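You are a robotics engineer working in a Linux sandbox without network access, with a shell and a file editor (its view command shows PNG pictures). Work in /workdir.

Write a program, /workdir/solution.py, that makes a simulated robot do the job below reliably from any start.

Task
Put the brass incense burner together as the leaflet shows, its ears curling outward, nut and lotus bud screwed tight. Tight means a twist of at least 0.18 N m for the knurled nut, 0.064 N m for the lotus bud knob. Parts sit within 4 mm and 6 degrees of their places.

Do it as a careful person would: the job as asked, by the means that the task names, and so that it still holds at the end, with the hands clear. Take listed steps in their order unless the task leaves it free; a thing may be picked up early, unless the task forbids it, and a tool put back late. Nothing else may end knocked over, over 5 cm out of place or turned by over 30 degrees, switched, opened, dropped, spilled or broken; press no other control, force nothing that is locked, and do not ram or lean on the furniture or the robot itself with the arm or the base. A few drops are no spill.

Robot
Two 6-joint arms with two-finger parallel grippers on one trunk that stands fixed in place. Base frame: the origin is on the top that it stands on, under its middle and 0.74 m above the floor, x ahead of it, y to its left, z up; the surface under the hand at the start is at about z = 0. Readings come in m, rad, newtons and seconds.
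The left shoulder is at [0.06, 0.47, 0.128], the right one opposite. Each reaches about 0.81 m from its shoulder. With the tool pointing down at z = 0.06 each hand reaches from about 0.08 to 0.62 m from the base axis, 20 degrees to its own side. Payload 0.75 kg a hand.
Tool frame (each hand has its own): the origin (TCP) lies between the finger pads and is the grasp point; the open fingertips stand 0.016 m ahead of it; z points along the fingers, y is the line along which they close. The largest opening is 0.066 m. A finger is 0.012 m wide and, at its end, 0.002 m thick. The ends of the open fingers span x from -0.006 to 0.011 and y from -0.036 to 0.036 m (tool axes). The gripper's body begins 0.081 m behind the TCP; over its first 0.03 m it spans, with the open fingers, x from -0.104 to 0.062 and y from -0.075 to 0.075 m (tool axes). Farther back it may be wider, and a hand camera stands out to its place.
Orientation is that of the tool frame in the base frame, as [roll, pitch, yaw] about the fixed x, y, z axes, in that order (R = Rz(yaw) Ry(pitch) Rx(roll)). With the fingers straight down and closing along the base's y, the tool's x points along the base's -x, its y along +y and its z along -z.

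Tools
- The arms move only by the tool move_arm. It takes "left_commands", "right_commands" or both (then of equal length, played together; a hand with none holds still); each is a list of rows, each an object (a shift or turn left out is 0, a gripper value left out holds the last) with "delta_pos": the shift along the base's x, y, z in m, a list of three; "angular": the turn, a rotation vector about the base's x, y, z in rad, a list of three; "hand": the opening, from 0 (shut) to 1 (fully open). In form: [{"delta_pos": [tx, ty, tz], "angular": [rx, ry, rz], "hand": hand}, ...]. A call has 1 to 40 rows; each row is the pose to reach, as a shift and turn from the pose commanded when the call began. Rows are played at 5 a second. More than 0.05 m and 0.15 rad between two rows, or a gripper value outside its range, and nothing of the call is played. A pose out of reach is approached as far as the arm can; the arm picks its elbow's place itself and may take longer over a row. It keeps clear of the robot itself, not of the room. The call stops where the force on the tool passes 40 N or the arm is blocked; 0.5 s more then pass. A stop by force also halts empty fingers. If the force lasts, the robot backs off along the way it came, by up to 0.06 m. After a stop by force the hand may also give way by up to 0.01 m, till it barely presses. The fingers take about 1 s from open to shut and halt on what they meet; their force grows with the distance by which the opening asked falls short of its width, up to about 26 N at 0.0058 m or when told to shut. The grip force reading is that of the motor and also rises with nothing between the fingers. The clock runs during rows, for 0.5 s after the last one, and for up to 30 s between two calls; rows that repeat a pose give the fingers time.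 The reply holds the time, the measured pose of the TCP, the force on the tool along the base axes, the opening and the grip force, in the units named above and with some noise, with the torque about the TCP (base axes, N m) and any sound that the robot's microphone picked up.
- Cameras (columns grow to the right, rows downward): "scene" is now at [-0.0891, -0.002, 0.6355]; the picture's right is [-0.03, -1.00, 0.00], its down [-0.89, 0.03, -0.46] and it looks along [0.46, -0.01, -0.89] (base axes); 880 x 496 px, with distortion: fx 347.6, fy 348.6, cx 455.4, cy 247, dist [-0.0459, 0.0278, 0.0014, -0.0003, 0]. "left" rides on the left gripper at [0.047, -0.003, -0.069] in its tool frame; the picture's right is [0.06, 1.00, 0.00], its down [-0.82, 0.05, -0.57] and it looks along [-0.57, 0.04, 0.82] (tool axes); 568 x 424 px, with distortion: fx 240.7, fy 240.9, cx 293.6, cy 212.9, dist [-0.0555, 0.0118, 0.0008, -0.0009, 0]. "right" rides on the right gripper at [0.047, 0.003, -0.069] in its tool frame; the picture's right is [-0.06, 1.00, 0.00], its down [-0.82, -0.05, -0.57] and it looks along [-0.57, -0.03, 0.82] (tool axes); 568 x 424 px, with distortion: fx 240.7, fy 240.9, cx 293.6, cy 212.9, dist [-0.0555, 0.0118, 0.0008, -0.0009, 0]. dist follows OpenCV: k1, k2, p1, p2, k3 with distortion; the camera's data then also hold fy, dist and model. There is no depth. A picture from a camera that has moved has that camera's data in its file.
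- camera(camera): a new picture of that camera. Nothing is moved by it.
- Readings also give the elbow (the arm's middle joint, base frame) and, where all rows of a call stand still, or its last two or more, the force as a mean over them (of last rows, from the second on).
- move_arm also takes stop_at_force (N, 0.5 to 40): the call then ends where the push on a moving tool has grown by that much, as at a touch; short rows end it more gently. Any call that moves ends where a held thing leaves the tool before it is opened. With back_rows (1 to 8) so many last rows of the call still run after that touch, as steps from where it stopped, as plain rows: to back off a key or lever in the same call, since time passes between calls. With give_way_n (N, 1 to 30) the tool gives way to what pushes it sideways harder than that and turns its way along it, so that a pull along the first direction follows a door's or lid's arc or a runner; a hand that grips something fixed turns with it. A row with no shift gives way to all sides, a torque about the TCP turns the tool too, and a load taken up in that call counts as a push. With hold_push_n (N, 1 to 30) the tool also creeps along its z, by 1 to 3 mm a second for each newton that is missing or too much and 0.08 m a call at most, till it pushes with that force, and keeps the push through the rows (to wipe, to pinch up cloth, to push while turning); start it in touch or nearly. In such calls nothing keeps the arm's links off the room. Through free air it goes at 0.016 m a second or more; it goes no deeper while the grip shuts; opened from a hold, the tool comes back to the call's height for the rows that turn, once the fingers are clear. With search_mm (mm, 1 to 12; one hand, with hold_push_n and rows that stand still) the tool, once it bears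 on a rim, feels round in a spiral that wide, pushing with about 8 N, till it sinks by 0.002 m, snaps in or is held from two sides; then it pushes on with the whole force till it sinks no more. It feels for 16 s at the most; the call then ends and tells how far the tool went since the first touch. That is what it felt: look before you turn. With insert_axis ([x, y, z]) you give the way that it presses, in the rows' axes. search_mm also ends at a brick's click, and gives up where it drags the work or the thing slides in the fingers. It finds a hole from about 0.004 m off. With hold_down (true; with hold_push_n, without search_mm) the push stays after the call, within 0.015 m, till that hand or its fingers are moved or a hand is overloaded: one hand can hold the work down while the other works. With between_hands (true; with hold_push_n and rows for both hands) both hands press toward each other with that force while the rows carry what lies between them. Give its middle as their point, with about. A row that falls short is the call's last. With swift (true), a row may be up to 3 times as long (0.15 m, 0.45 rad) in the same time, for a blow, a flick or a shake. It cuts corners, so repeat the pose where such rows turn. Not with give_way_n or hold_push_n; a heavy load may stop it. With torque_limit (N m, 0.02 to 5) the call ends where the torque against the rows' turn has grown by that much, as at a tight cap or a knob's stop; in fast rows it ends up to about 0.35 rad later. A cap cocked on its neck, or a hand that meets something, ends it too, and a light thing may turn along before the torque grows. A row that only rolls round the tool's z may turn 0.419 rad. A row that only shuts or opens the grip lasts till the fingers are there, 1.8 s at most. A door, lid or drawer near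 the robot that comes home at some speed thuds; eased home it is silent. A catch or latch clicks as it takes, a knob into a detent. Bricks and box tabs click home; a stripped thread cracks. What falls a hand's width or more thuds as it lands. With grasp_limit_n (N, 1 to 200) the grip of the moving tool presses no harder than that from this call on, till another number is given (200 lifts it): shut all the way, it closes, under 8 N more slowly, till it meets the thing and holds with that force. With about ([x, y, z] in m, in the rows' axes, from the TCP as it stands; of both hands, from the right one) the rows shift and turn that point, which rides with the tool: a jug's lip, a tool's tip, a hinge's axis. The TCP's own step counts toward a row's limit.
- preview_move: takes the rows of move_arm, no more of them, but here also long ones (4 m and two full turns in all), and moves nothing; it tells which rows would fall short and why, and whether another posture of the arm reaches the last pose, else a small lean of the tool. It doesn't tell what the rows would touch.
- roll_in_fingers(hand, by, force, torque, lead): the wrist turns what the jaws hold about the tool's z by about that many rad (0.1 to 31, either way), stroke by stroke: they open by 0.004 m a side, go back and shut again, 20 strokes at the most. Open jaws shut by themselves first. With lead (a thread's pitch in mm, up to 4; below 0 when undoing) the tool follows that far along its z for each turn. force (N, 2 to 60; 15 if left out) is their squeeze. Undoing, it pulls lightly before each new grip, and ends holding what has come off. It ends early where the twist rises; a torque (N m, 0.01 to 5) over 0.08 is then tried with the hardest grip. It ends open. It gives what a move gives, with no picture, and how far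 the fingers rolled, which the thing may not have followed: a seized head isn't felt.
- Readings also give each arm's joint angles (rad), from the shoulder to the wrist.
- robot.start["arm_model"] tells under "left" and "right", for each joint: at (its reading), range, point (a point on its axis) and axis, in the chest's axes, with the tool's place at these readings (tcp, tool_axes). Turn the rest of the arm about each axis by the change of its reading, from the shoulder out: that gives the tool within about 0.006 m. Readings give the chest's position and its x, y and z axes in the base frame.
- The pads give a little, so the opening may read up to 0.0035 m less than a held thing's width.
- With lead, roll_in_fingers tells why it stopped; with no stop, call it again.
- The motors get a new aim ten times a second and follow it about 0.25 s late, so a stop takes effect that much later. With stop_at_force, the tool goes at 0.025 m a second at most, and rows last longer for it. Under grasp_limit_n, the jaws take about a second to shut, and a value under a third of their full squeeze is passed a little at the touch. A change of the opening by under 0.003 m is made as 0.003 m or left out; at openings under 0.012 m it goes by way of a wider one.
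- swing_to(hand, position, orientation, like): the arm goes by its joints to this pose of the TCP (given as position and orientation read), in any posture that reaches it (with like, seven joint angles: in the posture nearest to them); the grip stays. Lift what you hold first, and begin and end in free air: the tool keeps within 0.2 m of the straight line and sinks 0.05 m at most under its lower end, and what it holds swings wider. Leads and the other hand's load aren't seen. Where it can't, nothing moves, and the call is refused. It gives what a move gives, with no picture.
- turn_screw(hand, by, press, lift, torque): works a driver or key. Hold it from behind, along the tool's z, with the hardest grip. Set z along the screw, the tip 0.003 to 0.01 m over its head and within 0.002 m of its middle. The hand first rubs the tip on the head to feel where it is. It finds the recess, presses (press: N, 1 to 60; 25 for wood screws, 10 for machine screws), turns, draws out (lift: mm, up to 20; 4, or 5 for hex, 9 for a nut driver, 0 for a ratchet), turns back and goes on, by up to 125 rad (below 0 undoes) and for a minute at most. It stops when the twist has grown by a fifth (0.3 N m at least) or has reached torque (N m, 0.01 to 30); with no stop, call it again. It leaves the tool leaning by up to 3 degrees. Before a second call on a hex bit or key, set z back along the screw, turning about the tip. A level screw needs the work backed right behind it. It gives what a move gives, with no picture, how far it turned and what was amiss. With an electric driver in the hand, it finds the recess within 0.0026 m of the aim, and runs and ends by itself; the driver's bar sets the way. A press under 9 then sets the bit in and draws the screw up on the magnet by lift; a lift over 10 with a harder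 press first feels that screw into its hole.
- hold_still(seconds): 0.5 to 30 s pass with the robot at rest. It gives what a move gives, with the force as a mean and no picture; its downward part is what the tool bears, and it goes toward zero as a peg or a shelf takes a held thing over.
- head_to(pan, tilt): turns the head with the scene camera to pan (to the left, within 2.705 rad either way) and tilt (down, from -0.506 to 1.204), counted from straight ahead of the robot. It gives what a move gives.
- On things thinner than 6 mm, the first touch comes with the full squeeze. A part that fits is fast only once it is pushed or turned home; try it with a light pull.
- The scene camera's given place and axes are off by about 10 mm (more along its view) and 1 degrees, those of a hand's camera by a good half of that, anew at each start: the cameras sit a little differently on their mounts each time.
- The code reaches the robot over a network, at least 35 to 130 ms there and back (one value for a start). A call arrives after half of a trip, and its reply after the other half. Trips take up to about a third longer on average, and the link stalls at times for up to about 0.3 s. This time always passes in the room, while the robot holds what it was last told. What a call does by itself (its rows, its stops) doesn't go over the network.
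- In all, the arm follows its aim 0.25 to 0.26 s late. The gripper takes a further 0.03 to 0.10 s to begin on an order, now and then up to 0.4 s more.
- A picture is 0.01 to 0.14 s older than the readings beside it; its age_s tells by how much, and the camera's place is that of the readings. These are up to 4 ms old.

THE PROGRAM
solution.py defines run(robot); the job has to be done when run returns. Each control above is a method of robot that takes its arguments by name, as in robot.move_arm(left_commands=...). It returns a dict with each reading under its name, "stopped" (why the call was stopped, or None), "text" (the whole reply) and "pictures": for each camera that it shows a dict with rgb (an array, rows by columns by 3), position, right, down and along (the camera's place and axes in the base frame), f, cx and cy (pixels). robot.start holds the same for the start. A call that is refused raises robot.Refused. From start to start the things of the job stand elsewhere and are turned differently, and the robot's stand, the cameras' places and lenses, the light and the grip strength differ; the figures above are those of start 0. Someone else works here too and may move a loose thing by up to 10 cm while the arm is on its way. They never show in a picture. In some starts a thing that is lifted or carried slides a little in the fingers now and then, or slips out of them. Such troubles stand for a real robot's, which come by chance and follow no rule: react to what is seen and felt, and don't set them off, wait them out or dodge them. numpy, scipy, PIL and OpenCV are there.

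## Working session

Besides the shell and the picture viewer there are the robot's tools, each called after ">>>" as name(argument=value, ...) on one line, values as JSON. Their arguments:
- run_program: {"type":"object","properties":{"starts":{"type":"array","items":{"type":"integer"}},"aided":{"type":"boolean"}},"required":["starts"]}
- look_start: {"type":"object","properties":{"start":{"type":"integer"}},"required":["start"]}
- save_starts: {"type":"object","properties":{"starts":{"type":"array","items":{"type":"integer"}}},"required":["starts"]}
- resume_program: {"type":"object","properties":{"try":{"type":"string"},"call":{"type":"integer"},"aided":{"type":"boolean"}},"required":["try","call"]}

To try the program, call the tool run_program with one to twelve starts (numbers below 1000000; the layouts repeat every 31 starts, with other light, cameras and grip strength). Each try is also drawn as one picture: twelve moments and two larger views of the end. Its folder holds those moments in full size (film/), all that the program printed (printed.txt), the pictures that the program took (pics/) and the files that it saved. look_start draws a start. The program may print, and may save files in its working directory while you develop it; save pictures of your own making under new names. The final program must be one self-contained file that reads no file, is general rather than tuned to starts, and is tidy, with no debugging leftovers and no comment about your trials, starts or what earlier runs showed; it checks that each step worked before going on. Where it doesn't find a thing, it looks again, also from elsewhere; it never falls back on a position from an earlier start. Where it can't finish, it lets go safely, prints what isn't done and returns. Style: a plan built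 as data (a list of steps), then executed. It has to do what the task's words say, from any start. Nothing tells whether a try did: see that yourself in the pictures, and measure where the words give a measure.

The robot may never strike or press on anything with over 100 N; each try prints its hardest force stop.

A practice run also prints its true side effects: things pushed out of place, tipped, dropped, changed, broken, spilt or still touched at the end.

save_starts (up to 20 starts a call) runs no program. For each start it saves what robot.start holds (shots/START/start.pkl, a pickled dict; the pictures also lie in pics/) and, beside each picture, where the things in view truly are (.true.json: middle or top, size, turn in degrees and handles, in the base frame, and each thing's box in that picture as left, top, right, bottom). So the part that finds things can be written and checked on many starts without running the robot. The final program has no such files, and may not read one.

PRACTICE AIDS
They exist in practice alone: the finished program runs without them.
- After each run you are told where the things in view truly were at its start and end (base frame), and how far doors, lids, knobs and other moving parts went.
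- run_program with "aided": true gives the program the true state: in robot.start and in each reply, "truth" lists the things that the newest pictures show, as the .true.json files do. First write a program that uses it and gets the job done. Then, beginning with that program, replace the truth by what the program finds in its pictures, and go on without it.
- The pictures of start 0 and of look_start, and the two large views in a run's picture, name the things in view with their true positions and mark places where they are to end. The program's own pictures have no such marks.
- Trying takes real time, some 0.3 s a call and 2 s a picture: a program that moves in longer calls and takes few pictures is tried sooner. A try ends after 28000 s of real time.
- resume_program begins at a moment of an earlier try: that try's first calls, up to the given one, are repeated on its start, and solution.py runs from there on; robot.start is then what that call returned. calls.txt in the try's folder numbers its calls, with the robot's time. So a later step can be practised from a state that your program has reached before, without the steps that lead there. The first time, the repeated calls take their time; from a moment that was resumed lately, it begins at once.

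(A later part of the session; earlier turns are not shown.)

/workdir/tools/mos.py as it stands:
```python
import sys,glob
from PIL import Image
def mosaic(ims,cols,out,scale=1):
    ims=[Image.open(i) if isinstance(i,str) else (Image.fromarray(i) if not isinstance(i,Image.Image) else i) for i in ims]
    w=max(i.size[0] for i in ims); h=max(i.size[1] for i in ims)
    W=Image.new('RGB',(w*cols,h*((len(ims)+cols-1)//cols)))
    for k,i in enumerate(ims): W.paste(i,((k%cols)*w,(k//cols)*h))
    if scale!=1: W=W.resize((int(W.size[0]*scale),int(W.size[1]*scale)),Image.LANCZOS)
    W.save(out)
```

```bash
cd /workdir; cat src/d_vision.py src/e_survey.py
```

```text
# ---------------------------------------------------------------- pictures

CLOTH = np.array([90, 115, 82], np.float32)


def pixels_of(mask):
    return np.argwhere(mask)[:, ::-1]


def grown(mask, pixels):
    disc = cv2.getStructuringElement(cv2.MORPH_ELLIPSE, (2 * abs(pixels) + 1,) * 2)
    return (cv2.dilate if pixels > 0 else cv2.erode)(mask.astype(np.uint8), disc) > 0


def camera_pose(picture):
    u, _, v = np.linalg.svd(np.array([picture["right"], picture["down"], picture["along"]]).T)
    return pose(picture["position"], u @ v)


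class View:
    """A picture, the place it was taken from, what screens it, and the maps that fitting needs."""

    def __init__(self, picture, frame=None, stuff="parts", screen=None):
        self.rgb = picture["rgb"]
        self.image = cv2.GaussianBlur(self.rgb.astype(np.float32), (0, 0), 0.6)
        self.size = np.array(self.rgb.shape[1::-1])
        self.focal = np.array([picture["f"], picture["fy"]])
        self.centre = np.array([picture["cx"], picture["cy"]])
        self.distortion = np.array(picture["dist"])
        self.frame = camera_pose(picture) if frame is None else frame
        self.open = np.pad(np.ones(self.size[::-1] - 6, np.float32), 3)
        self.stuff, self.screen = stuff, screen

    @property
    def eye(self):
        return self.frame[:3, 3]

    @cached_property
    def green(self):
        r, g, b = self.image.transpose(2, 0, 1)
        return (g > 1.1 * r) & (g > 1.1 * b) & (g > 25)

    @cached_property
    def cloth(self):
        return np.median(self.image[self.green], 0) if self.green.sum() > 500 else CLOTH

    @cached_property
    def tints(self):
        """The shares of red, green and blue, with the camera's colour cast taken out."""
        colour = self.image * (CLOTH / CLOTH[1] * self.cloth[1] / self.cloth)
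        return colour.transpose(2, 0, 1) / (colour.sum(2) + 30)

    @cached_property
    def warmth(self):
        return self.tints[0] - self.tints[2]

    @cached_property
    def material(self):
        """How much each pixel looks like what is sought: any of the parts, yellow brass alone, or the robot's grey."""
        r, g, _ = self.image.transpose(2, 0, 1)
        if self.stuff == "robot":
            grey = ramp(r / (g + 1) * self.cloth[1] / self.cloth[0], 1.1, 1.25)
            return np.maximum(grey, ramp(g / self.cloth[1], 0.6, 0.4)) * ramp(self.warmth, 0.22, 0.14)
        warm = np.maximum(ramp(self.warmth, 0.12, 0.3), ramp(r, 170, 210) * ramp(r - g, -15, -3))
        if self.stuff == "brass":
            return warm * np.maximum(ramp(self.tints[1] - self.tints[2], 0.09, 0.15), ramp(g, 170, 200))
        return warm

    @cached_property
    def edge_maps(self):
        """Evidence for an outline facing each of 16 ways, then for an inner edge lying each of 8 ways."""
        level = cv2.dilate(self.image, np.ones((3, 3))) + 25
        gx, gy = (cv2.Sobel(self.image, cv2.CV_32F, a, 1 - a, scale=0.25) / level for a in (1, 0))
        xx, yy, xy = (gx * gx).sum(2), (gy * gy).sum(2), (gx * gy).sum(2)
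        ways = np.c_[np.cos(np.arange(16) * np.pi / 8), np.sin(np.arange(16) * np.pi / 8)].astype(np.float32)
        steep = [np.sqrt(np.maximum(c * c * xx + s * s * yy + 2 * c * s * xy, 0)) for c, s in ways[:8]]
        steep = [ramp(steep[k] - steep[k - 4], 0.01, 0.15) for k in range(8)]
        ahead = [cv2.warpAffine(self.material, np.float32([[1, 0, -2 * c], [0, 1, -2 * s]]), tuple(self.size),
                                borderMode=cv2.BORDER_REPLICATE) for c, s in ways]
        maps = [steep[k % 8] * ahead[k - 8] * (1 - 0.7 * ahead[k]) for k in range(16)]
        maps += [0.7 * steep[k] * np.minimum(ahead[k], ahead[k + 8]) for k in range(8)]
        return np.stack([cv2.GaussianBlur(m, (0, 0), 1.2) * self.open for m in maps])

    def pixels(self, points):
        local = (np.asarray(points) - self.eye) @ self.frame[:3, :3]
        x, y = np.moveaxis(local[..., :2] / np.maximum(local[..., 2:], MM), -1, 0)
        rr = np.minimum(x * x + y * y, 3.0)
        k1, k2, p1, p2, _ = self.distortion
        gain = 1 + rr * (k1 + k2 * rr)
        bent = [x * gain + 2 * p1 * x * y + p2 * (rr + 2 * x * x), y * gain + p1 * (rr + 2 * y * y) + 2 * p2 * x * y]
        return np.stack(bent, -1) * self.focal + self.centre

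    def rays(self, pixels):
        lens = np.array([[self.focal[0], 0, self.centre[0]], [0, self.focal[1], self.centre[1]], [0, 0, 1]])
        flat = cv2.undistortPoints(np.array(pixels, float).reshape(-1, 1, 2), lens, self.distortion)[:, 0]
        return np.c_[flat, np.ones(len(flat))] @ self.frame[:3, :3].T

    def on_level(self, pixels, height):
        rays = self.rays(pixels)
        return self.eye + rays * (height - self.eye[2]) / np.minimum(rays[:, 2:], -1e-3)

    def sample(self, image, pixels):
        pixels = pixels.astype(np.float32)
        return cv2.remap(image, pixels[..., 0], pixels[..., 1], cv2.INTER_LINEAR, borderMode=cv2.BORDER_REPLICATE)

    def is_open(self, pixels):
        x, y = np.moveaxis(np.clip(np.round(pixels), 0, self.size - 1).astype(int), -1, 0)
        return self.open[y, x]

    def hide(self, points, margin=3):
        """Leaves out of all fits what lies behind the convex hull of these points."""
        hull = cv2.convexHull(np.round(self.pixels(points)).astype(np.int32))
        cv2.fillConvexPoly(self.open, hull, 0)
        cv2.polylines(self.open, [hull], True, 0, 2 * margin)

    def silhouette(self, shape, frame):
        """The shape's image as a small mask, and that mask's corner in the picture."""
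        hulls = [self.pixels(place(frame, hull)) for hull in shape.hulls]
        corner = np.floor(np.concatenate(hulls).min(0)).astype(int) - 6
        size = np.minimum(np.concatenate(hulls).max(0).astype(int) + 7 - corner, 600)
        mask = np.zeros(size[::-1], np.uint8)
        for hull in hulls:
            cv2.fillConvexPoly(mask, cv2.convexHull(np.round(4 * (hull - corner)).astype(np.int32)), 255, cv2.LINE_AA, 2)
        return mask > 200, corner

    def covered(self, shape, frame, margin=0):
        """The rows and columns of the pixels that the shape covers."""
        inside, corner = self.silhouette(shape, frame)
        return tuple(np.clip(pixels_of(grown(inside, margin)) + corner, 0, self.size - 1).T[::-1])

    def contrast(self, shape, frame):
        """How much more of what is sought lies within the shape's outline than just outside it."""
        inside, wider = (self.material[self.covered(shape, frame, margin)] for margin in (0, 6))
        return inside.mean() - (wider.sum() - inside.sum()) / (len(wider) - len(inside))

    def normals(self, points, tangents):
        pixels = self.pixels(points)
        along = unit(self.pixels(points + 0.1 * MM * tangents) - pixels)
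        return pixels, np.c_[along[:, 1], -along[:, 0]]

    def nearest_edges(self, pixels, normals, outer, reach):
        """For each expected edge point: how far along its normal the edge is found, and how surely."""
        steps = np.arange(-reach - 2.5, reach + 2.51, 0.5)
        lines = pixels[:, None] + steps[:, None] * normals[:, None]
        aside = np.c_[-normals[:, 1], normals[:, 0]][:, None]
        left, centre, right = (self.sample(self.image, lines + k * aside) for k in (-1.5, 0, 1.5))
        colour, material = (left + centre + right) / 3, self.sample(self.material, lines)
        inner, beyond = material[:, 1:-9], material[:, 9:-1]
        level = np.maximum(colour[:, 5:-3], colour[:, 3:-5]).mean(1, keepdims=True) + 25
        steep = np.linalg.norm((colour[:, 5:-3] - colour[:, 3:-5]) / level, axis=2)
        askew = np.linalg.norm((left - right)[:, 5:-5] / level, axis=2) / 3
        before, here, after, steps = steep[:, :-2], steep[:, 1:-1], steep[:, 2:], steps[5:-5]
        sure = np.where(outer[:, None], (0.4 + 0.6 * inner) * (1 - 0.7 * beyond), 0.4 + 0.6 * np.maximum(inner, beyond))
        sure = sure * (here >= after) * (here > before) * ramp(here, 0.015, 0.09) * ramp(askew / (here + 1e-6), 0.6, 0.25)
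        merit = sure * (1 + np.minimum(here, 0.3)) * np.exp(-0.5 * (steps / (0.6 * reach)) ** 2)
        best = np.arange(len(pixels)), merit.argmax(1)
        fraction = (before[best] - after[best]) / np.minimum(before[best] - 2 * here[best] + after[best], -1e-9)
        return steps[best[1]] + 0.25 * np.clip(fraction, -1, 1), sure[best]


# ---------------------------------------------------------------- fitting shapes to edges

def spread(shift, rotation):
    """A covariance from standard deviations: shift in mm, rotation in degrees, one or three of each."""
    return np.diag(np.r_[np.broadcast_to(shift, 3) * MM, np.radians(np.broadcast_to(rotation, 3))] ** 2)


class Fit:
    """Finds the pose of a shape in a view, near an expected pose with a covariance about the shape's middle."""

    def __init__(self, view, shape, expected, covariance, others=None):
        self.view, self.shape, self.expected, self.others = view, shape, expected, others
        self.belief = np.linalg.inv(covariance)
        self.spread = np.linalg.cholesky(covariance)
        self.frame, self.covariance, self.quality, self.merit, self.count = expected, covariance, 0.0, -np.inf, 0

    def edges(self, frame):
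        back = inverse(frame)
        eye = place(back, self.view.eye)
        step = max(np.linalg.norm(eye - self.shape.middle) * 3.5 / self.view.focal[0], MM)
        edges = self.shape.edges(eye, step, self.others and self.others.at(back))
        if self.view.screen:
            points = place(frame, edges[0])
            seen = self.view.screen.last_hit(points, unit(self.view.eye - points)) < 0
            edges = [values[seen] for values in edges]
        return edges

    def departure(self, frame):
        middle = self.shape.middle
        return np.r_[place(frame, middle) - place(self.expected, middle),
                     turn_vector(frame[:3, :3] @ self.expected[:3, :3].T)]

    def moved(self, frame, change):
        return shifted(turned(frame, change[3:], place(frame, self.shape.middle)), change[:3])

    def measure(self, frame, edges, reach):
        """The edge offsets in pixels, their weights, and how they change with the pose."""
        points, tangents = place(frame, edges[0]), edges[1] @ frame[:3, :3].T
        pixels, normals = self.view.normals(points, tangents)
        offset, weight = self.view.nearest_edges(pixels, normals, edges[2], reach)
        shown = self.view.is_open(pixels)
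        weight = weight * shown / (1 + (offset / max(0.3 * reach, 0.5)) ** 2)
        slope = ((self.view.pixels(points + 1e-5 * np.eye(3)[:, None]) - pixels) * normals).sum(2).T / 1e-5
        return offset, weight, np.c_[slope, np.cross(points - place(frame, self.shape.middle), slope)], shown.sum()

    def settle(self, frame, edges, reaches):
        """Slides the shape onto the nearest edges, and keeps the outcome if it is the best so far."""
        if len(edges[0]) < 8:
            return
        for reach in reaches:
            offset, weight, slope, count = self.measure(frame, edges, reach)
            trust = weight * min(1, 60 / max(count, 1)) * (4 / reach) ** 2
            if reach > 4:
                trust = trust * np.where(edges[2], 3 * weight, 0.1)
            normal = slope.T @ (slope * trust[:, None]) + self.belief
            pull = slope.T @ (trust * offset) - self.belief @ self.departure(frame)
            frame = self.moved(frame, np.linalg.solve(normal, pull))
        away = self.departure(frame)
        quality = weight.sum() / (count + 10)
        merit = quality - 0.004 * away @ self.belief @ away
        if merit > self.merit:
            self.frame, self.quality, self.merit, self.count = frame, quality, merit, count
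            self.covariance = np.linalg.inv(normal)

    def scan(self, frame, pixels):
        """Scores shifts of the outline over the picture and returns the best as (score, pose)."""
        points, tangents, outer = self.edges(frame)
        if len(points) < 8:
            return []
        some = np.linspace(0, len(points) - 1, min(len(points), 160)).astype(int)
        at, normals = self.view.normals(place(frame, points[some]), tangents[some] @ frame[:3, :3].T)
        way = np.round(np.arctan2(normals[:, 1], normals[:, 0]) / (np.pi / 8)).astype(int)
        way = np.where(outer[some], way % 16, 16 + way % 8)[:, None, None]
        grid = np.arange(-pixels, pixels + 1, 2)
        x, y = (np.clip(np.round(at[:, k:k + 1]).astype(int) + grid, 0, self.view.size[k] - 1) for k in (0, 1))
        x, y = x[:, None, :], y[:, :, None]
        score = self.view.edge_maps[way, y, x].sum(0) / (0.7 * self.view.open[y, x].sum(0) + 0.3 * len(some))
        peaks = np.argwhere(score >= cv2.dilate(score, np.ones((5, 5))))
        peaks = peaks[np.argsort(-score[tuple(peaks.T)])[:3]]
        middle = place(frame, self.shape.middle)
        depth = (middle - self.view.eye) @ self.view.frame[:3, 2]
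        targets = self.view.eye + depth * self.view.rays(self.view.pixels(middle) + grid[peaks[:, ::-1]])
        return [(score[j, i], shifted(frame, target - middle)) for (j, i), target in zip(peaks, targets)]

    def run(self, shakes=12, turns=(0,)):
        """Searches as widely as the covariance asks, also from these extra turns about the upright."""
        middle = place(self.expected, self.shape.middle)
        sight = middle - self.view.eye
        distance = np.linalg.norm(sight)
        width = 2.5 * np.linalg.norm(self.spread[:3], 2) / distance
        depth = min(1.5 * np.linalg.norm(unit(sight) @ self.spread[:3]) / distance, 0.2)
        pixels = int(min(width * self.view.focal[0], 80))
        starts = [(0, self.expected)]
        if pixels > 6:
            starts += sorted((found for angle in turns for scale in np.arange(-int(depth / 0.05), int(depth / 0.05) + 1)
                              for found in self.scan(self.moved(self.expected, np.r_[sight * 0.05 * scale, angle * UP]),
                                                     pixels)), key=lambda found: -found[0])[:5]
        for _, frame in starts:
            self.settle(frame, self.edges(frame), (10, 7, 5, 4, 3, 2, 2))
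        dice = np.random.default_rng(0)
        for k in range(shakes):
            if k % 4 == 0:
                edges = self.edges(self.frame)
            change = self.spread @ dice.normal(size=6)
            change[:3] *= min(1, 0.02 / width)
            change[:3] += sight * dice.normal() * min(depth / 2, 0.02)
            change[3:] = np.clip(change[3:], -0.06, 0.06)
            self.settle(self.moved(self.frame, change), edges, (7, 5, 4, 3, 2, 2)[k % 2 * 2:])
        self.merit = -np.inf
        self.settle(self.frame, self.edges(self.frame), (2, 2, 2))
        return self

    def evidence(self):
        """The departure from the expected pose that the picture alone speaks for, and its covariance."""
        information = np.linalg.inv(self.covariance)
        noise = np.linalg.inv(information - 0.999 * self.belief)
        return noise @ information @ self.departure(self.frame), noise

# ---------------------------------------------------------------- finding things on the table

def largest_pieces(mask, least):
    count, labels, stats, _ = cv2.connectedComponentsWithStats(mask.astype(np.uint8))
    return [labels == k for k in 1 + np.argsort(-stats[1:, cv2.CC_STAT_AREA]) if stats[k, cv2.CC_STAT_AREA] >= least]


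def hull_mask(mask):
    return cv2.fillConvexPoly(np.zeros(mask.shape, np.uint8), cv2.convexHull(pixels_of(mask).astype(np.int32)), 1) > 0


def outlines_of(mask):
    return cv2.findContours(mask.astype(np.uint8), cv2.RETR_EXTERNAL, cv2.CHAIN_APPROX_NONE)[0]


class Survey:
    """What one picture shows on the table: the leaflet, and the patches that may be parts."""

    def __init__(self, view):
        self.view = view
        for fixture in (MAST, *[TURRET.at(base) for base in ARM_BASES.values()]):
            view.hide(fixture.corners, 2)
        cloth = largest_pieces(grown(view.green, -2), 0.02 * view.green.size)
        table = hull_mask(np.any(cloth, 0)) if cloth else np.zeros_like(view.green)
        r, g, _ = view.image.transpose(2, 0, 1)
        grey = (r > 1.22 * g * view.cloth[0] / view.cloth[1]) & (view.warmth < 0.16)
        pale = (grey & (g > view.cloth[1]) | (r > 245)) & (view.open > 0)
        paper = [piece for piece in map(hull_mask, largest_pieces(grown(grown(pale & grown(table, 8), 2), -3), 300))
                 if (piece & grown(table, -6)).sum() > 300 and 0.02 < (view.warmth[piece] > 0.16).mean() < 0.4
                 and np.ptp(view.on_level(pixels_of(piece), 0), axis=0).max() > 0.17]
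        paper = hull_mask(np.any(paper, 0)) if paper else np.zeros_like(table)
        self.leaflet = self.front_edge(paper) if paper.any() else None
        metal = (view.warmth > 0.16) & (r > 0.3 * view.cloth[0])
        shaded_ash = grey & (g > 0.75 * view.cloth[1]) & grown(metal, 6)
        things = (metal | shaded_ash | pale) & ~grown(paper, 3) & (view.open > 0)
        beyond = grown(table, 6) & ~table & (view.open > 0)
        things &= grown(table, -2 if things[beyond].sum() > 0.15 * beyond.sum() else 6)
        self.table = table
        self.mask = np.zeros(things.shape, np.uint8)
        self.patches = []
        for outline in outlines_of(grown(grown(things, 1), -1)):
            patch = cv2.drawContours(np.zeros_like(self.mask), [outline], 0, 1, -1) > 0
            where = view.on_level(pixels_of(patch).mean(0), 0.02)[0]
            area = patch.sum() * (np.linalg.norm(where - view.eye) / view.focal[0]) ** 2
            if 2e-4 < area < 0.06 and grown(table, -3)[patch].mean() > 0.5 and not self.on_leaflet(where):
                self.mask[patch] = 1
                self.patches.append((where, np.array(cv2.boundingRect(outline))))

    def table_edges(self):
        """The lines round the table, as far as it shows."""
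        return ConvexHull(self.view.on_level(outlines_of(self.table)[0][::8, 0], 0)[:, :2]).equations

    def front_edge(self, paper):
        """The leaflet's lower front edge: its middle, the way back from it, and its half length at the most."""
        ground = self.view.on_level(outlines_of(paper)[0][:, 0], 0)[:, :2]
        backs = about(2, np.radians(np.arange(360)))[:, :2, 0]
        depth = ground @ backs.T
        on_edge = depth < depth.min(0) + 8 * MM
        best = np.argmax(on_edge.sum(0) * (backs @ unit(min(ground, key=np.linalg.norm)) > 0.6))
        back = backs[best]
        across = np.array([-back[1], back[0]])
        along = ground[on_edge[:, best]] @ across
        middle = back * depth[:, best].min() + across * (along.min() + along.max()) / 2
        return middle, back, max(LEAFLET_WIDTH - np.ptp(along) / 2, LEAFLET_WIDTH / 2)

    def on_leaflet(self, point):
        if self.leaflet is None:
            return False
        middle, back, half = self.leaflet
        away = point[:2] - middle
        return away @ back > 0 and abs(away @ [-back[1], back[0]]) < half + 0.5 * away @ back

    def match(self, shape, frame, patch):
        """Slides the shape's silhouette over a patch: how well it can cover it (1 at best), and in which pose."""
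        inside, corner = self.view.silhouette(shape, frame)
        if not 0.1 * patch[2:].prod() < inside.size or inside.sum() > 3 * patch[2:].prod():
            return 0, frame
        ring = grown(inside, max(2, min(int(np.sqrt(inside.sum()) / 10), 5))) & ~inside
        kernel = (inside / inside.sum() - 0.5 * ring / ring.sum()).astype(np.float32)
        size = np.array(inside.shape[::-1])
        low = patch[:2] + np.minimum(patch[2:] - size, 0) - 8
        span = np.maximum(patch[2:], size) - np.minimum(patch[2:] - size, 0) + 16
        area = cv2.warpAffine(self.mask, np.float32([[1, 0, -low[0]], [0, 1, -low[1]]]), tuple(span))
        _, score, _, at = cv2.minMaxLoc(cv2.matchTemplate(area.astype(np.float32), kernel, cv2.TM_CCORR))
        middle = place(frame, shape.middle)
        moved = self.view.on_level(self.view.pixels(middle) + low + at - corner, middle[2])[0]
        return score, shifted(frame, moved - middle)

    def candidates(self, shape, rest, yaws):
        """The best (score, pose) of a shape on each patch."""
        found = []
        for where, patch in self.patches:
            frames = pose([*where[:2], 0], about(2, yaws)) @ rest
            score, frame = max((self.match(shape, frame, patch) for frame in frames), key=lambda match: match[0])
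            if score > 0.4:
                found.append(self.match(shape, frame, patch))
        return found

    def bare_share(self, shape, frame):
        return self.view.green[self.view.covered(shape, frame)].mean()

    def explain(self, shape, frame):
        """Takes the shape's pixels out of the patches."""
        self.mask[self.view.covered(shape, frame, 1)] = 0
```

```bash
cd /workdir; ls runs/035_start192 | head; cat runs/035_start192/printed.txt; grep -n -i "stop" runs/035_start192/calls.txt | head; sed -n 468,500p runs/035_start192/calls.txt | cut -c1-220; cat tools/tp.py
```

```text
calls.txt
film
film.png
pics
printed.txt
solution.py
Stopped: no way to bring the cup to its place. Not done: cup, lid, bud.
468 749.5 s camera
469 751.1 s head_to
470 751.2 s camera
471 752.7 s head_to
472 754.3 s head_to
473 754.4 s camera
474 755.9 s head_to
475 760.4 s move_arm
476 760.5 s camera
477 763.0 s move_arm
478 763.1 s camera
479 767.0 s move_arm
480 769.4 s move_arm
481 769.5 s camera
482 771.2 s move_arm
483 772.2 s move_arm
484 774.6 s move_arm
485 775.4 s swing_to
486 776.4 s move_arm
487 777.4 s move_arm
488 778.2 s swing_to
489 780.6 s move_arm
490 780.6 s camera
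491 782.3 s head_to
492 782.4 s camera
493 783.8 s head_to
494 785.5 s head_to
495 785.5 s camera
496 787.0 s head_to
497 790.8 s move_arm
498 790.9 s camera
499 793.4 s move_arm
500 793.5 s camera
# tp.py rundir name ... -> /tmp/o.png (pictures of a tidy run)
import sys,cv2,numpy as np,glob
d=glob.glob('/workdir/runs/'+sys.argv[1]+'*')[0]; ims=[]
for n in sys.argv[2:]:
    f=glob.glob(d+'/pics/%03d_*.png'%int(n))[0]; im=cv2.imread(f)
    im=im if 'scene' in f else im[::-1,::-1]
    im=cv2.resize(im,(480,358)).copy(); cv2.putText(im,f.split('/')[-1][:-4],(5,20),0,.6,(255,255,255),2); ims.append(im)
while len(ims)%3: ims.append(ims[0]*0)
cv2.imwrite('/tmp/o.png',np.vstack([np.hstack(ims[i:i+3]) for i in range(0,len(ims),3)]))
```

```bash
cd /workdir; ls runs/035_start192/pics | grep png | awk -F_ '$1>=425' | tr '\n' ' '; sed -n 425,468p runs/035_start192/calls.txt | tr '\n' ';'; python tools/tp.py 035_start192 468 476 478 481 490 492 498 500 547
```

```text
430_left.png 431_right.png 436_right.png 440_scene.png 443_right.png 445_right.png 447_right.png 449_right.png 452_right.png 454_right.png 457_right.png 462_right.png 473_right.png 474_scene.png 476_right.png 478_right.png 480_right.png 482_right.png 485_right.png 496_scene.png 498_scene.png 501_scene.png 504_right.png 506_right.png 507_scene.png 509_scene.png 511_scene.png 514_scene.png 517_right.png 519_right.png 522_left.png 531_scene.png 533_scene.png 536_scene.png 539_left.png 541_left.png 543_left.png 544_scene.png 547_right.png 555_scene.png 563_scene.png 571_scene.png 579_scene.png 587_scene.png 595_scene.png 603_scene.png 425 693.7 s move_arm;426 694.9 s move_arm;427 696.3 s move_arm;428 697.3 s move_arm;429 698.5 s move_arm;430 699.5 s move_arm;431 701.2 s move_arm;432 701.2 s camera;433 701.9 s camera;434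 705.6 s move_arm;435 705.7 s camera;436 707.1 s move_arm;437 707.2 s camera;438 708.4 s move_arm;439 708.5 s camera;440 710.2 s move_arm;441 710.3 s camera;442 712.3 s move_arm;443 714.1 s move_arm;444 714.2 s camera;445 717.6 s move_arm;446 718.4 s swing_to;447 719.4 s move_arm;448 721.2 s move_arm;449 722.1 s swing_to;450 723.1 s move_arm;451 724.7 s move_arm;452 727.1 s move_arm;453 727.9 s swing_to;454 731.6 s move_arm;455 731.7 s camera;456 733.4 s head_to;457 733.5 s camera;458 734.9 s head_to;459 736.5 s head_to;460 736.6 s camera;461 738.0 s head_to;462 742.6 s move_arm;463 742.7 s camera;464 745.3 s move_arm;465 745.4 s camera;466 745.7 s camera;467 749.4 s move_arm;468 749.5 s camera;Traceback (most recent call last):
  File "/workdir/tools/tp.py", line 5, in <module>
    f=glob.glob(d+'/pics/%03d_*.png'%int(n))[0]; im=cv2.imread(f)
      ~~~~~~~~~~~~~~~~~~~~~~~~~~~~~~~~~~~~~~^^^
IndexError: list index out of range
```

View /tmp/o.png

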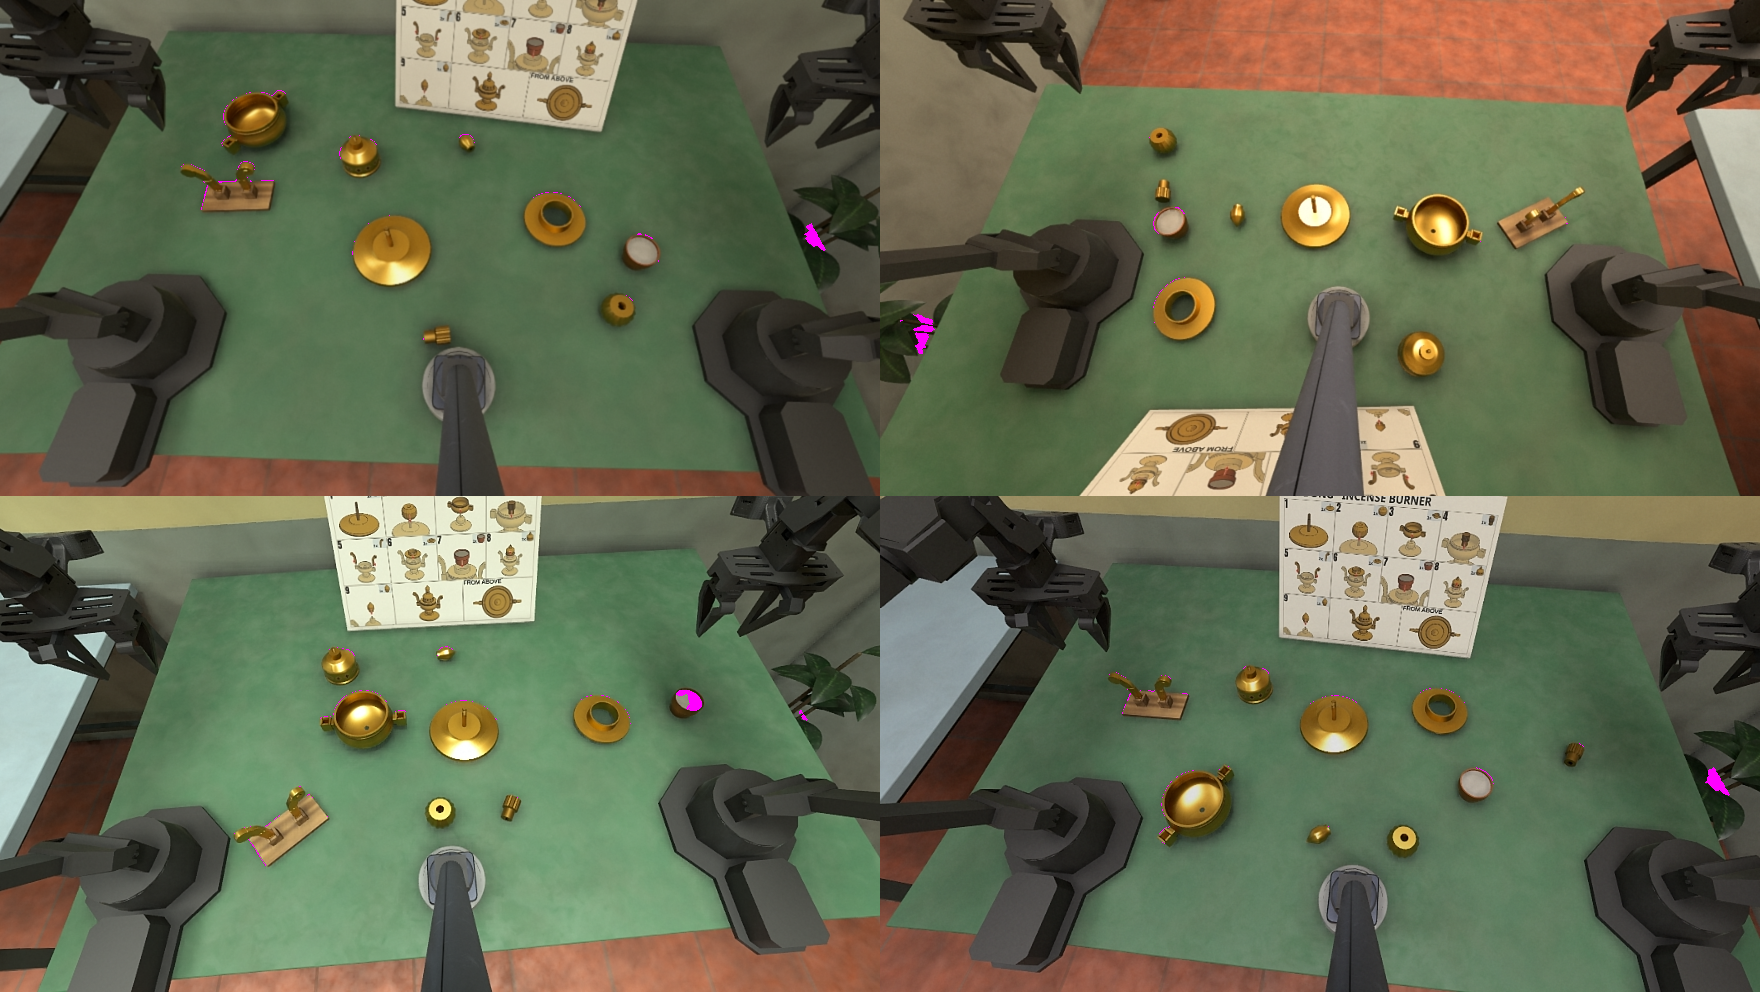

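```bash
cd /workdir; python tools/tp.py 035_start192 474 476 478 480 482 485 496 504 506 507 517 519; grep -c camera runs/035_start192/calls.txt; ls runs/035_start192/pics | grep -c png; cat runs/035_start192/pics/476_right.json | head -c 600; echo; sed -n 395,424p runs/035_start192/calls.txt | tr '\n' ';'
```

```text
154
157
{"position": [0.2184, -0.2776, 0.1679], "right": [-0.68, 0.7331, 0.0178], "down": [0.6034, 0.5456, 0.5816], "along": [0.4166, 0.4062, -0.8133], "f": 240.7, "cx": 293.6, "cy": 212.9, "fy": 240.9, "dist": [-0.0555, 0.0118, 0.0008, -0.0009, 0], "model": "radial", "age_s": 0.036}
395 644.4 s move_arm;396 646.0 s move_arm;397 646.1 s camera;398 655.5 s move_arm;399 656.2 s move_arm;400 656.3 s camera;401 662.6 s move_arm;402 666.2 s move_arm;403 666.3 s camera;404 667.8 s move_arm;405 667.9 s camera;406 669.2 s move_arm;407 669.3 s camera;408 671.0 s move_arm;409 671.1 s camera;410 673.2 s move_arm;411 675.1 s move_arm;412 675.1 s camera;413 681.5 s move_arm;414 681.5 s camera;415 683.5 s move_arm;416 684.8 s move_arm;417 684.9 s camera;418 686.5 s move_arm;419 687.5 s move_arm;420 688.5 s move_arm;421 689.5 s move_arm;422 689.6 s camera;423 691.3 s move_arm;424 692.5 s move_arm;
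```

View /tmp/o.png

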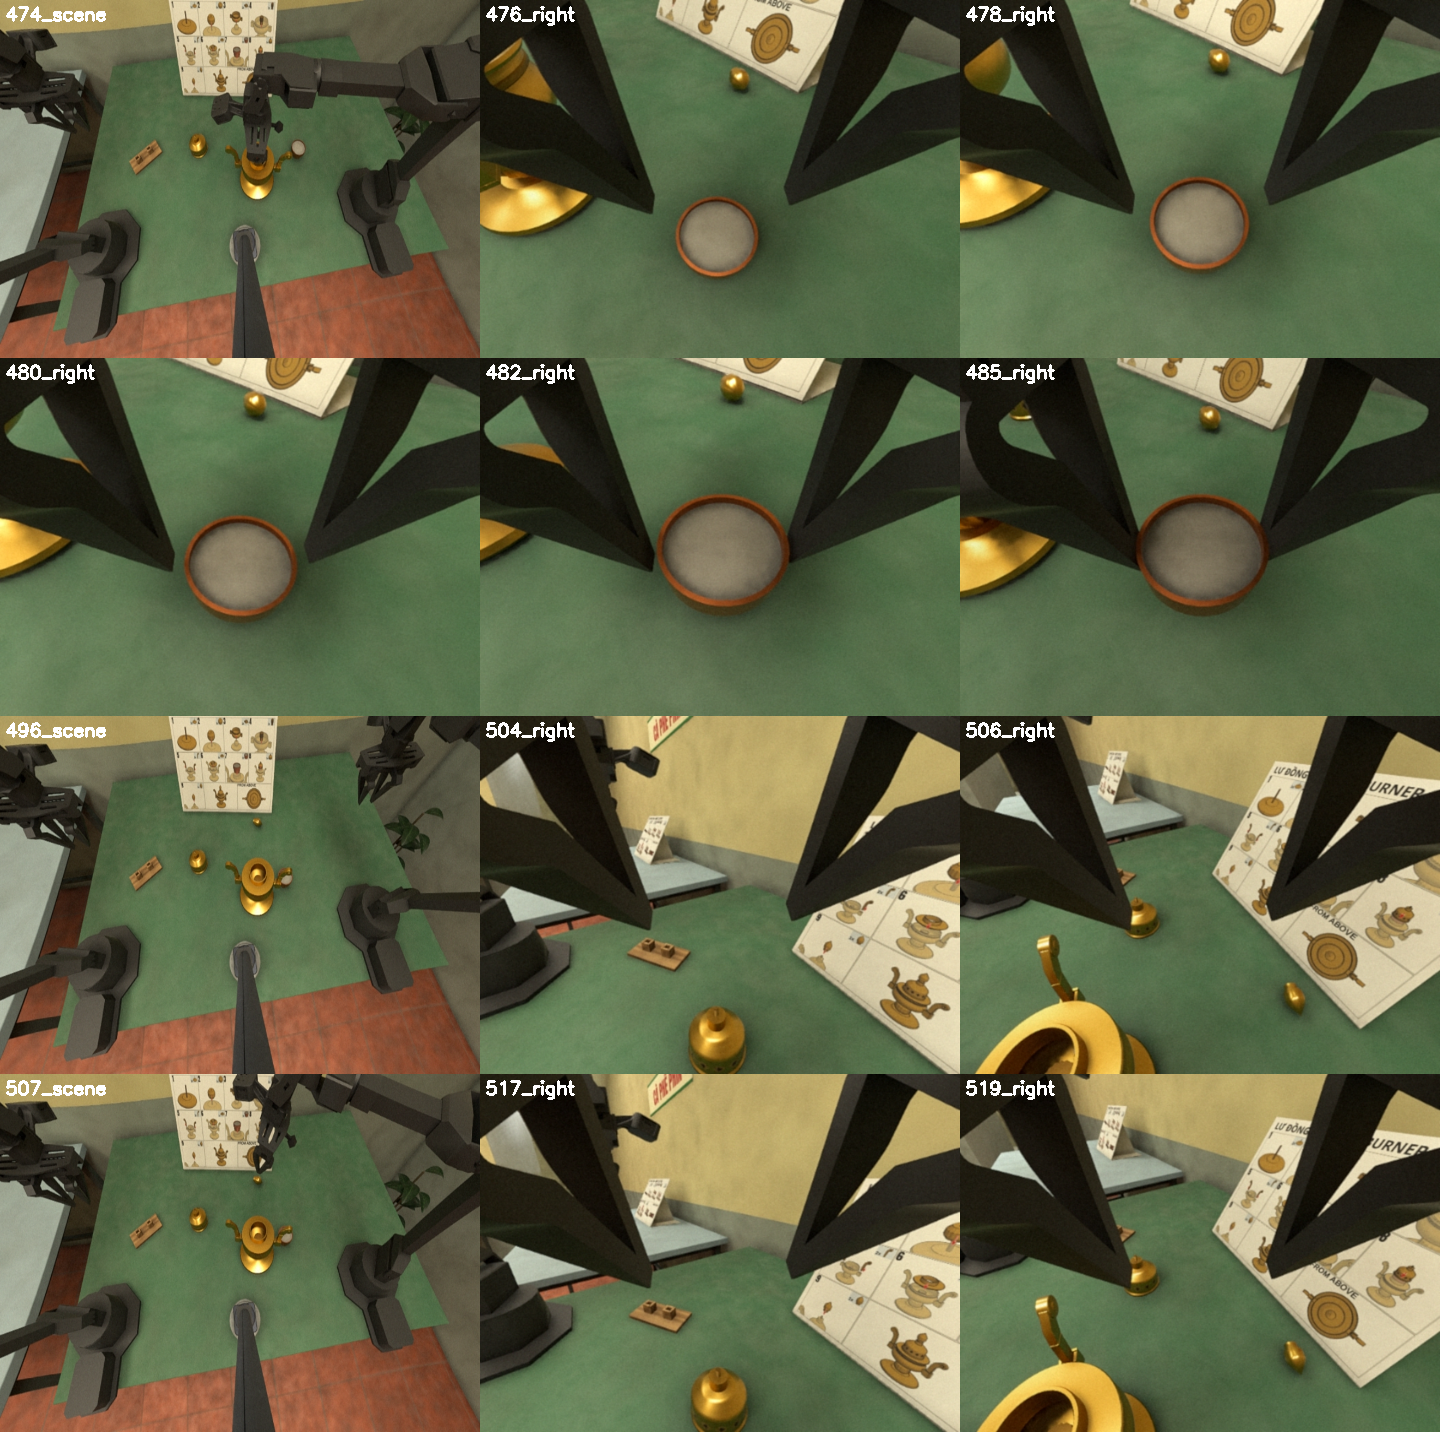

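```bash
cd /workdir; cat tools/plansim.py; cat /tmp/v5.py; cat tools/lib.py; grep -B1 swing_to runs/035_start192/calls.txt | grep -v '^--' | paste - - | awk '{print $1,$2,$4,"|",$5,$6}' | tr '\n' ';'; for n in 482 485; do cat runs/035_start192/pics/${n}_right.json | cut -c1-200; done
```

```text
import sys; sys.path.insert(0,'/workdir/tools')
from lib import *
class R:
    def __init__(s,st): s.start=st
    def camera(s,camera): return dict(pictures=s.start['pictures'])
def desc(m):
    T=m.start@m.grip.frame; E=m.end@m.grip.frame
    return '%s%+.0f'%(m.arm.side[0],np.degrees(np.arcsin(-T[2,0])))
def world(s):
    st=pickle.load(open(f'/workdir/shots/{s}/start.pkl','rb')); w=Work(R(st))
    w.viewpoints=lambda:[w.scene_view()]
    T=json.load(open(f'/workdir/shots/{s}/pics/000_scene.true.json'))['things']
    P={o['name'].split()[-1].replace('knob','bud'):o for o in T}
    w.missing=[w.things[n] for n in LARGE_TO_SMALL]
    try: w.find()
    except Trouble: pass
    for n in LARGE_TO_SMALL: w.things[n].lay(true_pose(P[n]),1,1)
    return w
def sim(s):
    w=world(s); t=time.time(); out=[]
    for act,step in PLAN[1:]:
        th=w.things[step.part]; hops=[]
        try:
            if step.part=='foot':
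                w.slide=lambda th,m:(out.append('slide %s(%.1f) %s'%(desc(m),m.cost,(m.end-m.start)[:2,3])),th.lay(m.end,1,1)); w.set_out(step); continue
            elif not step.support:
                if not w.is_hemmed_in(th): continue
                goals=lambda:w.waiting_places(th); manner={}; hops.append('*')
            else: goals=lambda:w.seats(step); manner=dict(lift=step.lift,on_burner=True,upright=bool(step.torque))
            for k in range(5):
                m=w.planner(th).choose(*goals(),**manner); hops.append(desc(m)+('(%.0f)'%m.cost if k==0 else ''))
                if m.final: break
                th.lay(m.end,1,1)
            if step.watched:
                a=m.arm; keep=a.reading; a.reading=a.backward(shifted(m.end,.035*UP)@m.grip.frame); got=[]
                w.travel=lambda b,t,o:got.append(t@b.mount); f=shifted(m.end,.02*UP); w.post_watcher(a,f); a.reading=keep
                e=got and place(inverse(f),got[0][:3,3]); hops.append('W%.0f/%.0f'%(np.degrees(np.arctan2(abs(e[1]),e[0])),1e3*np.linalg.norm(e)) if got else 'NOWATCH')
            if step.support: sp=w.things[step.support]; th.put(sp,inverse(sp.frame)@m.end,spread(1,1))
            else: th.lay(m.end,1,1)
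        except Trouble as e:
            hops.append('FAIL')
            if step.support: sp=w.things[step.support]; th.put(sp,step.seats[-1 if 'sec' in step.part else 0],spread(1,1))
        out.append(step.part.split()[-1]+':'+','.join(hops))
    print(s,' '.join(out),'%.0fs'%(time.time()-t),flush=True)
if __name__=='__main__':
    for s in eval(sys.argv[1]): sim(s)
import sys; sys.path.insert(0,'/tmp')
from v3 import *
rng=np.random.default_rng(int(sys.argv[1]))
for stage in ('bowl','bud'):
  for part in ('bud','nut','cup') if stage=='bowl' else ('bud',):
    out=[];t=time.time()
    for s in rng.choice(31,10,replace=False):
        step,things,leaf,ways=[x for x in ST[s] if x[0]['part']==stage][0]
        w=Work(R(st0)); w.leaflet=leaf; w.table=np.array([[1.,0,-.55]])
        for nm,(p,l) in things.items(): w.things[nm].put(p and w.things[p],l,spread(1,1))
        th=w.things[part]; c=w.things['foot'].middle*[1,1,0]; a=rng.uniform(0,7); yaw=rng.uniform(0,7)
        f=pose(rotation=about(2,yaw))@th.kind.rests[0]; d=about(2,a)[:,0]
        ext=-(place(f,th.shape.corners)@d).min()
        th.lay(shifted(f,c+d*(.066+ext)),1,1)
        pl=w.planner(th); c0=pl.starts().cost.min(initial=np.inf); o='%.0f'%c0
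        if c0>20:
            m=pl.drag(); T=m.start@m.grip.frame; o+='>%s%.0f(p%.0f)'%(m.arm.side[0],m.cost,np.degrees(np.arcsin(-T[2,0])))
            if np.isfinite(m.cost): th.lay(m.end,1,1); o+='>%.0f'%w.planner(th).starts().cost.min(initial=np.inf)
        out.append(o)
    print(stage,part,' '.join(out),'%.0fs'%(time.time()-t),flush=True)
import glob,pickle,sys,json,time
sys.path.insert(0,'/workdir/tools')
for f in sorted(glob.glob('/workdir/src/[a-y]_*.py')): exec(compile(open(f).read(),f,'exec'))
from mos import mosaic
from scipy.spatial.transform import Rotation as Rot
np.set_printoptions(precision=2,suppress=True,linewidth=200)
def tcp_of(r,h): return pose(r[h+'_position'],Rot.from_euler('xyz',r[h+'_orientation']).as_matrix())
def true_pose(o):
    n=o['name'].split()[-1]; c=np.array(o['centre']); H=o['size'][2]; R=about(2,np.radians(o['yaw']))
    if o['tilt']>80 and n in('nut','knob'): R=R@about(1,-np.pi/2)
    return pose(c-R[:,2]*H/2,R)
def draw(v,uvs,zoom=3,pad=14,box=None,text=None,flip=True,gamma=.8):
    A=np.concatenate(uvs)
    x0,y0=np.clip(A.min(0)-pad,0,v.size-20).astype(int); x1,y1=np.clip(A.max(0)+pad,[x0+20,y0+20],v.size).astype(int)
    if box: x0,y0,x1,y1=box
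    if zoom>20: zoom=zoom/max(x1-x0,y1-y0)
    im=cv2.resize((255*(v.rgb[y0:y1,x0:x1]/255.)**gamma).astype(np.uint8),None,fx=zoom,fy=zoom,interpolation=cv2.INTER_CUBIC)
    for uv,col in zip(uvs,[(0,255,255),(255,0,255),(255,255,255),(255,0,0),(0,0,255)]*9):
        for u in uv:
            if abs(u).max()<3000: cv2.circle(im,tuple((((u-[x0,y0]+.5)*zoom-.5)*16).round().astype(int).tolist()),16,col,-1,cv2.LINE_AA,4)
    if flip: im=im[::-1,::-1].copy()
    if text: cv2.putText(im,text,(2,12),0,.42,(255,255,255))
    return im
def dots(f):
    X,T,o=f.edges(f.frame); uv=f.view.pixels(place(f.frame,X)); k=f.view.is_open(uv)>0
    return [uv[o&k],uv[~o&k]] if k.any() else [uv]
def finger_hulls(w):
    P=np.array([(8.7,-.3,16.5),(-.8,-.85,15.2),(-17,3.55,-30),(17,18,-25),(22,28,-50),(-25,6,-55),(-25,30,-55)])*MM+[0,w/2,0]
    return [P*[1,s,1] for s in(1,-1)]
def load(run):
    D=pickle.load(open(sorted(glob.glob(f'/workdir/runs/{run}*/log.pkl'))[0],'rb'))
    return D
def pic_of(r,c=None):
    p=r['pictures'][c or list(r['pictures'])[0]]
    return p if p.get('rgb') is not None else dict(p,rgb=cv2.imdecode(p['png'],1)[...,::-1].copy())
def scatter(x,y,c=None,title='',size=(250,230)):
    im=np.full((size[1],size[0],3),255,np.uint8); x,y=np.asarray(x,float),np.asarray(y,float)
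    c=np.zeros(len(x)) if c is None else np.asarray(c,float); col=cv2.applyColorMap((255*(c-c.min())/(np.ptp(c)+1e-9)).astype(np.uint8),cv2.COLORMAP_JET)[:,0]
    f=lambda v,V,n:int(8+(n-30)*(v-V.min())/(np.ptp(V)+1e-9))
    cv2.line(im,(f(0,x,size[0]),0),(f(0,x,size[0]),999),(200,200,200)); cv2.line(im,(0,size[1]-f(0,y,size[1])),(999,size[1]-f(0,y,size[1])),(200,200,200))
    for a,b,k in zip(x,y,col): cv2.circle(im,(f(a,x,size[0]),size[1]-f(b,y,size[1])),2,k.tolist(),-1)
    cv2.putText(im,'%s x%.3g:%.3g y%.3g:%.3g'%(title,x.min(),x.max(),y.min(),y.max()),(1,10),0,.36,(0,0,0)); cv2.rectangle(im,(0,0),(size[0]-1,size[1]-1),0)
    return im
def state_of(run,tag):
    D=load(run); g=dict(globals()); exec(open('/workdir/tools/devrig.py').read(),g)
    class R: start=D['log'][0][2]
    return g['restore'](R,D['states'][tag][1]),D
LARGE_TO_SMALL=LARGE+SMALL
1 0.8 swing_to | 4 5.7;5 6.8 swing_to | 26 46.4;27 47.3 swing_to | 29 49.3;30 50.1 swing_to | 33 55.7;34 56.6 swing_to | 170 279.1;171 279.9 swing_to | 178 293.0;179 293.8 swing_to | 186 307.9;187 308.7 swing_to | 192 319.6;193 320.4 swing_to | 200 333.4;201 334.2 swing_to | 206 345.6;207 346.4 swing_to | 216 361.4;217 362.2 swing_to | 225 376.8;226 377.6 swing_to | 227 378.4;235 392.0 move_arm | 236 392.8;237 393.6 swing_to | 243 404.4;244 405.2 swing_to | 245 406.1;264 435.6 move_arm | 265 436.4;268 441.5 move_arm | 269 442.3;271 444.3 move_arm | 272 445.1;445 717.6 move_arm | 446 718.4;448 721.2 move_arm | 449 722.1;452 727.1 move_arm | 453 727.9;484 774.6 move_arm | 485 775.4;487 777.4 move_arm | 488 778.2;508 825.5 move_arm | 509 826.3;512 830.8 move_arm | 513 831.6;516 845.5 move_arm | 517 846.4;520 850.8 move_arm | 521 851.6;524 865.8 move_arm | 525 866.6;528 870.6 move_arm | 529 871.5;532 885.7 move_arm | 533 886.5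;536 889.5 move_arm | 537 890.3;540 904.4 move_arm | 541 905.2;544 908.2 move_arm | 545 909.0;548 922.3 move_arm | 549 923.1;552 926.1 move_arm | 553 927.0;556 940.7 move_arm | 557 941.5;560 944.5 move_arm | 561 945.3;564 958.4 move_arm | 565 959.2;568 962.2 move_arm | 569 963.0;{"position": [0.2164, -0.2731, 0.1064], "right": [-0.6252, 0.7804, 0.0134], "down": [0.6417, 0.5043, 0.5778], "along": [0.4442, 0.3698, -0.816], "f": 240.7, "cx": 293.6, "cy": 212.9, "fy": 240.9, "dis
{"position": [0.2159, -0.2746, 0.1409], "right": [-0.6258, 0.7798, 0.0168], "down": [0.6394, 0.5005, 0.5838], "along": [0.4468, 0.3761, -0.8118], "f": 240.7, "cx": 293.6, "cy": 212.9, "fy": 240.9, "di
```

```bash
cd /workdir; cat runs/035_start200/printed.txt; ls runs/035_start200/pics | grep png | awk -F_ '$1>=195' | tr '\n' ' '; sed -n '170,235p' runs/035_start200/calls.txt | tr '\n' ';'; cat /tmp/t7.py; cat /tmp/t3.py; cat tools/mk.sh
```

```text
Stopped: no hand gets there to look. Not done: nut, first ear, second ear, neck, cup, lid, bud.
196_left.png 199_left.png 203_left.png 206_left.png 216_left.png 217_scene.png 219_left.png 221_left.png 223_left.png 225_left.png 228_left.png 240_scene.png 242_scene.png 245_scene.png 248_left.png 249_scene.png 251_scene.png 253_scene.png 256_scene.png 259_left.png 262_right.png 272_scene.png 274_scene.png 277_scene.png 280_right.png 282_right.png 285_left.png 289_right.png 292_left.png 293_scene.png 295_scene.png 297_scene.png 300_scene.png 303_left.png 306_right.png 316_scene.png 318_scene.png 321_scene.png 324_right.png 326_right.png 329_left.png 333_right.png 336_left.png 339_right.png 348_scene.png 350_scene.png 353_scene.png 356_right.png 358_right.png 361_left.png 365_right.png 366_scene.png 374_scene.png 382_scene.png 390_scene.png 398_scene.png 406_scene.png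 170 282.6 s move_arm;171 282.8 s camera;172 284.0 s move_arm;173 285.5 s move_arm;174 287.3 s move_arm;175 287.4 s camera;176 299.0 s move_arm;177 299.1 s camera;178 300.4 s move_arm;179 301.7 s move_arm;180 302.9 s move_arm;181 304.2 s move_arm;182 305.4 s move_arm;183 306.5 s move_arm;184 307.5 s move_arm;185 308.8 s move_arm;186 310.4 s move_arm;187 310.5 s camera;188 310.9 s camera;189 316.5 s move_arm;190 316.6 s camera;191 318.0 s move_arm;192 318.2 s camera;193 319.4 s move_arm;194 319.6 s camera;195 321.2 s move_arm;196 321.4 s camera;197 323.1 s move_arm;198 325.0 s move_arm;199 325.1 s camera;200 330.7 s move_arm;201 331.5 s swing_to;202 332.6 s move_arm;203 334.0 s move_arm;204 336.4 s move_arm;205 337.3 s swing_to;206 338.3 s move_arm;207 339.5 s move_arm;208 340.4 s swing_to;209 345.1 s move_arm;210 345.2 s camera;211 346.9 s head_to;212 347.0 s camera;213 348.5 s head_to;214 350.1 s head_to;215 350.2 s camera;216 351.7 s head_to;217 355.4 s move_arm;218 355.6 s camera;219 355.9 s camera;220 359.6 s move_arm;221 359.7 s camera;222 361.3 s head_to;223 361.5 s camera;224 362.9 s head_to;225 364.6 s head_to;226 364.7 s camera;227 366.2 s head_to;228 369.9 s move_arm;229 370.0 s camera;230 373.7 s move_arm;231 377.3 s move_arm;232 377.4 s camera;233 379.6 s move_arm;234 380.6 s move_arm;235 381.4 s swing_to;KNOWN=[[-0.0876, 0.0112, 0.6376], [-0.0978, -0.001, 0.6287], [-0.0951, 0.0079, 0.6257], [-0.0836, 0.0057, 0.6409]]

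def run(robot):
    w = rig(robot)
    _wrap(Work, 'free', before=lambda w, th: say('FREE?', th.name, '%.1f' % w.planner(th).starts().cost.min(initial=np.inf)))
    _wrap(Work, 'vantage', after=lambda r, w, a, h, m, **k: say('VANTAGE', k, np.array(gap(r, h)) * [1e3, 57], w.shows(a, r, m)))
    p = np.array(robot.start['pictures']['scene']['position'])
    if min(np.linalg.norm(p - q) for q in KNOWN) > 2e-4:
        rng = np.random.default_rng(int(abs(p[0]) * 1e6))
        def corner(self, step):
            th = self.things[step.part]
            c = self.things['foot'].middle * [1, 1, 0]; frames = []
            for a in np.arange(24) * np.pi / 12:
                for off in np.radians([35, 55, 125, 145, 215, 235, 305, 325]):
                    f = pose(rotation=about(2, a + off)) @ th.kind.rests[0]; d = about(2, a)[:, 0]
                    frames.append(shifted(f, c + d * (.078 - (place(f, th.shape.corners) @ d).min())))
            frames = np.array(frames); loose = self.obstacles(th)[0]
            costs = 4 * rng.random(len(frames)) + np.where(room_at(frames[:, :3, 3], loose) < .06, np.inf, 0)
            say('SABOTAGE', th.name)
            self.carry(th, lambda: (frames, costs), lambda move: self.set_down(th, move.end))
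        def clear_away(self, step): return corner(self, step)
        Work.corner = corner; corner.__name__ = 'corner'
        PLAN[3:5] = [(Work.corner, Step('bud'))] + ([(Work.corner, Step('nut'))] if rng.random() < .5 else [PLAN[3]])
    steps(w)
def run(robot):
    steps(rig(robot))
#!/bin/sh
cd /workdir; cat src/[a-y]_*.py tools/devrig.py $1 > solution.py; python -m py_compile solution.py
```

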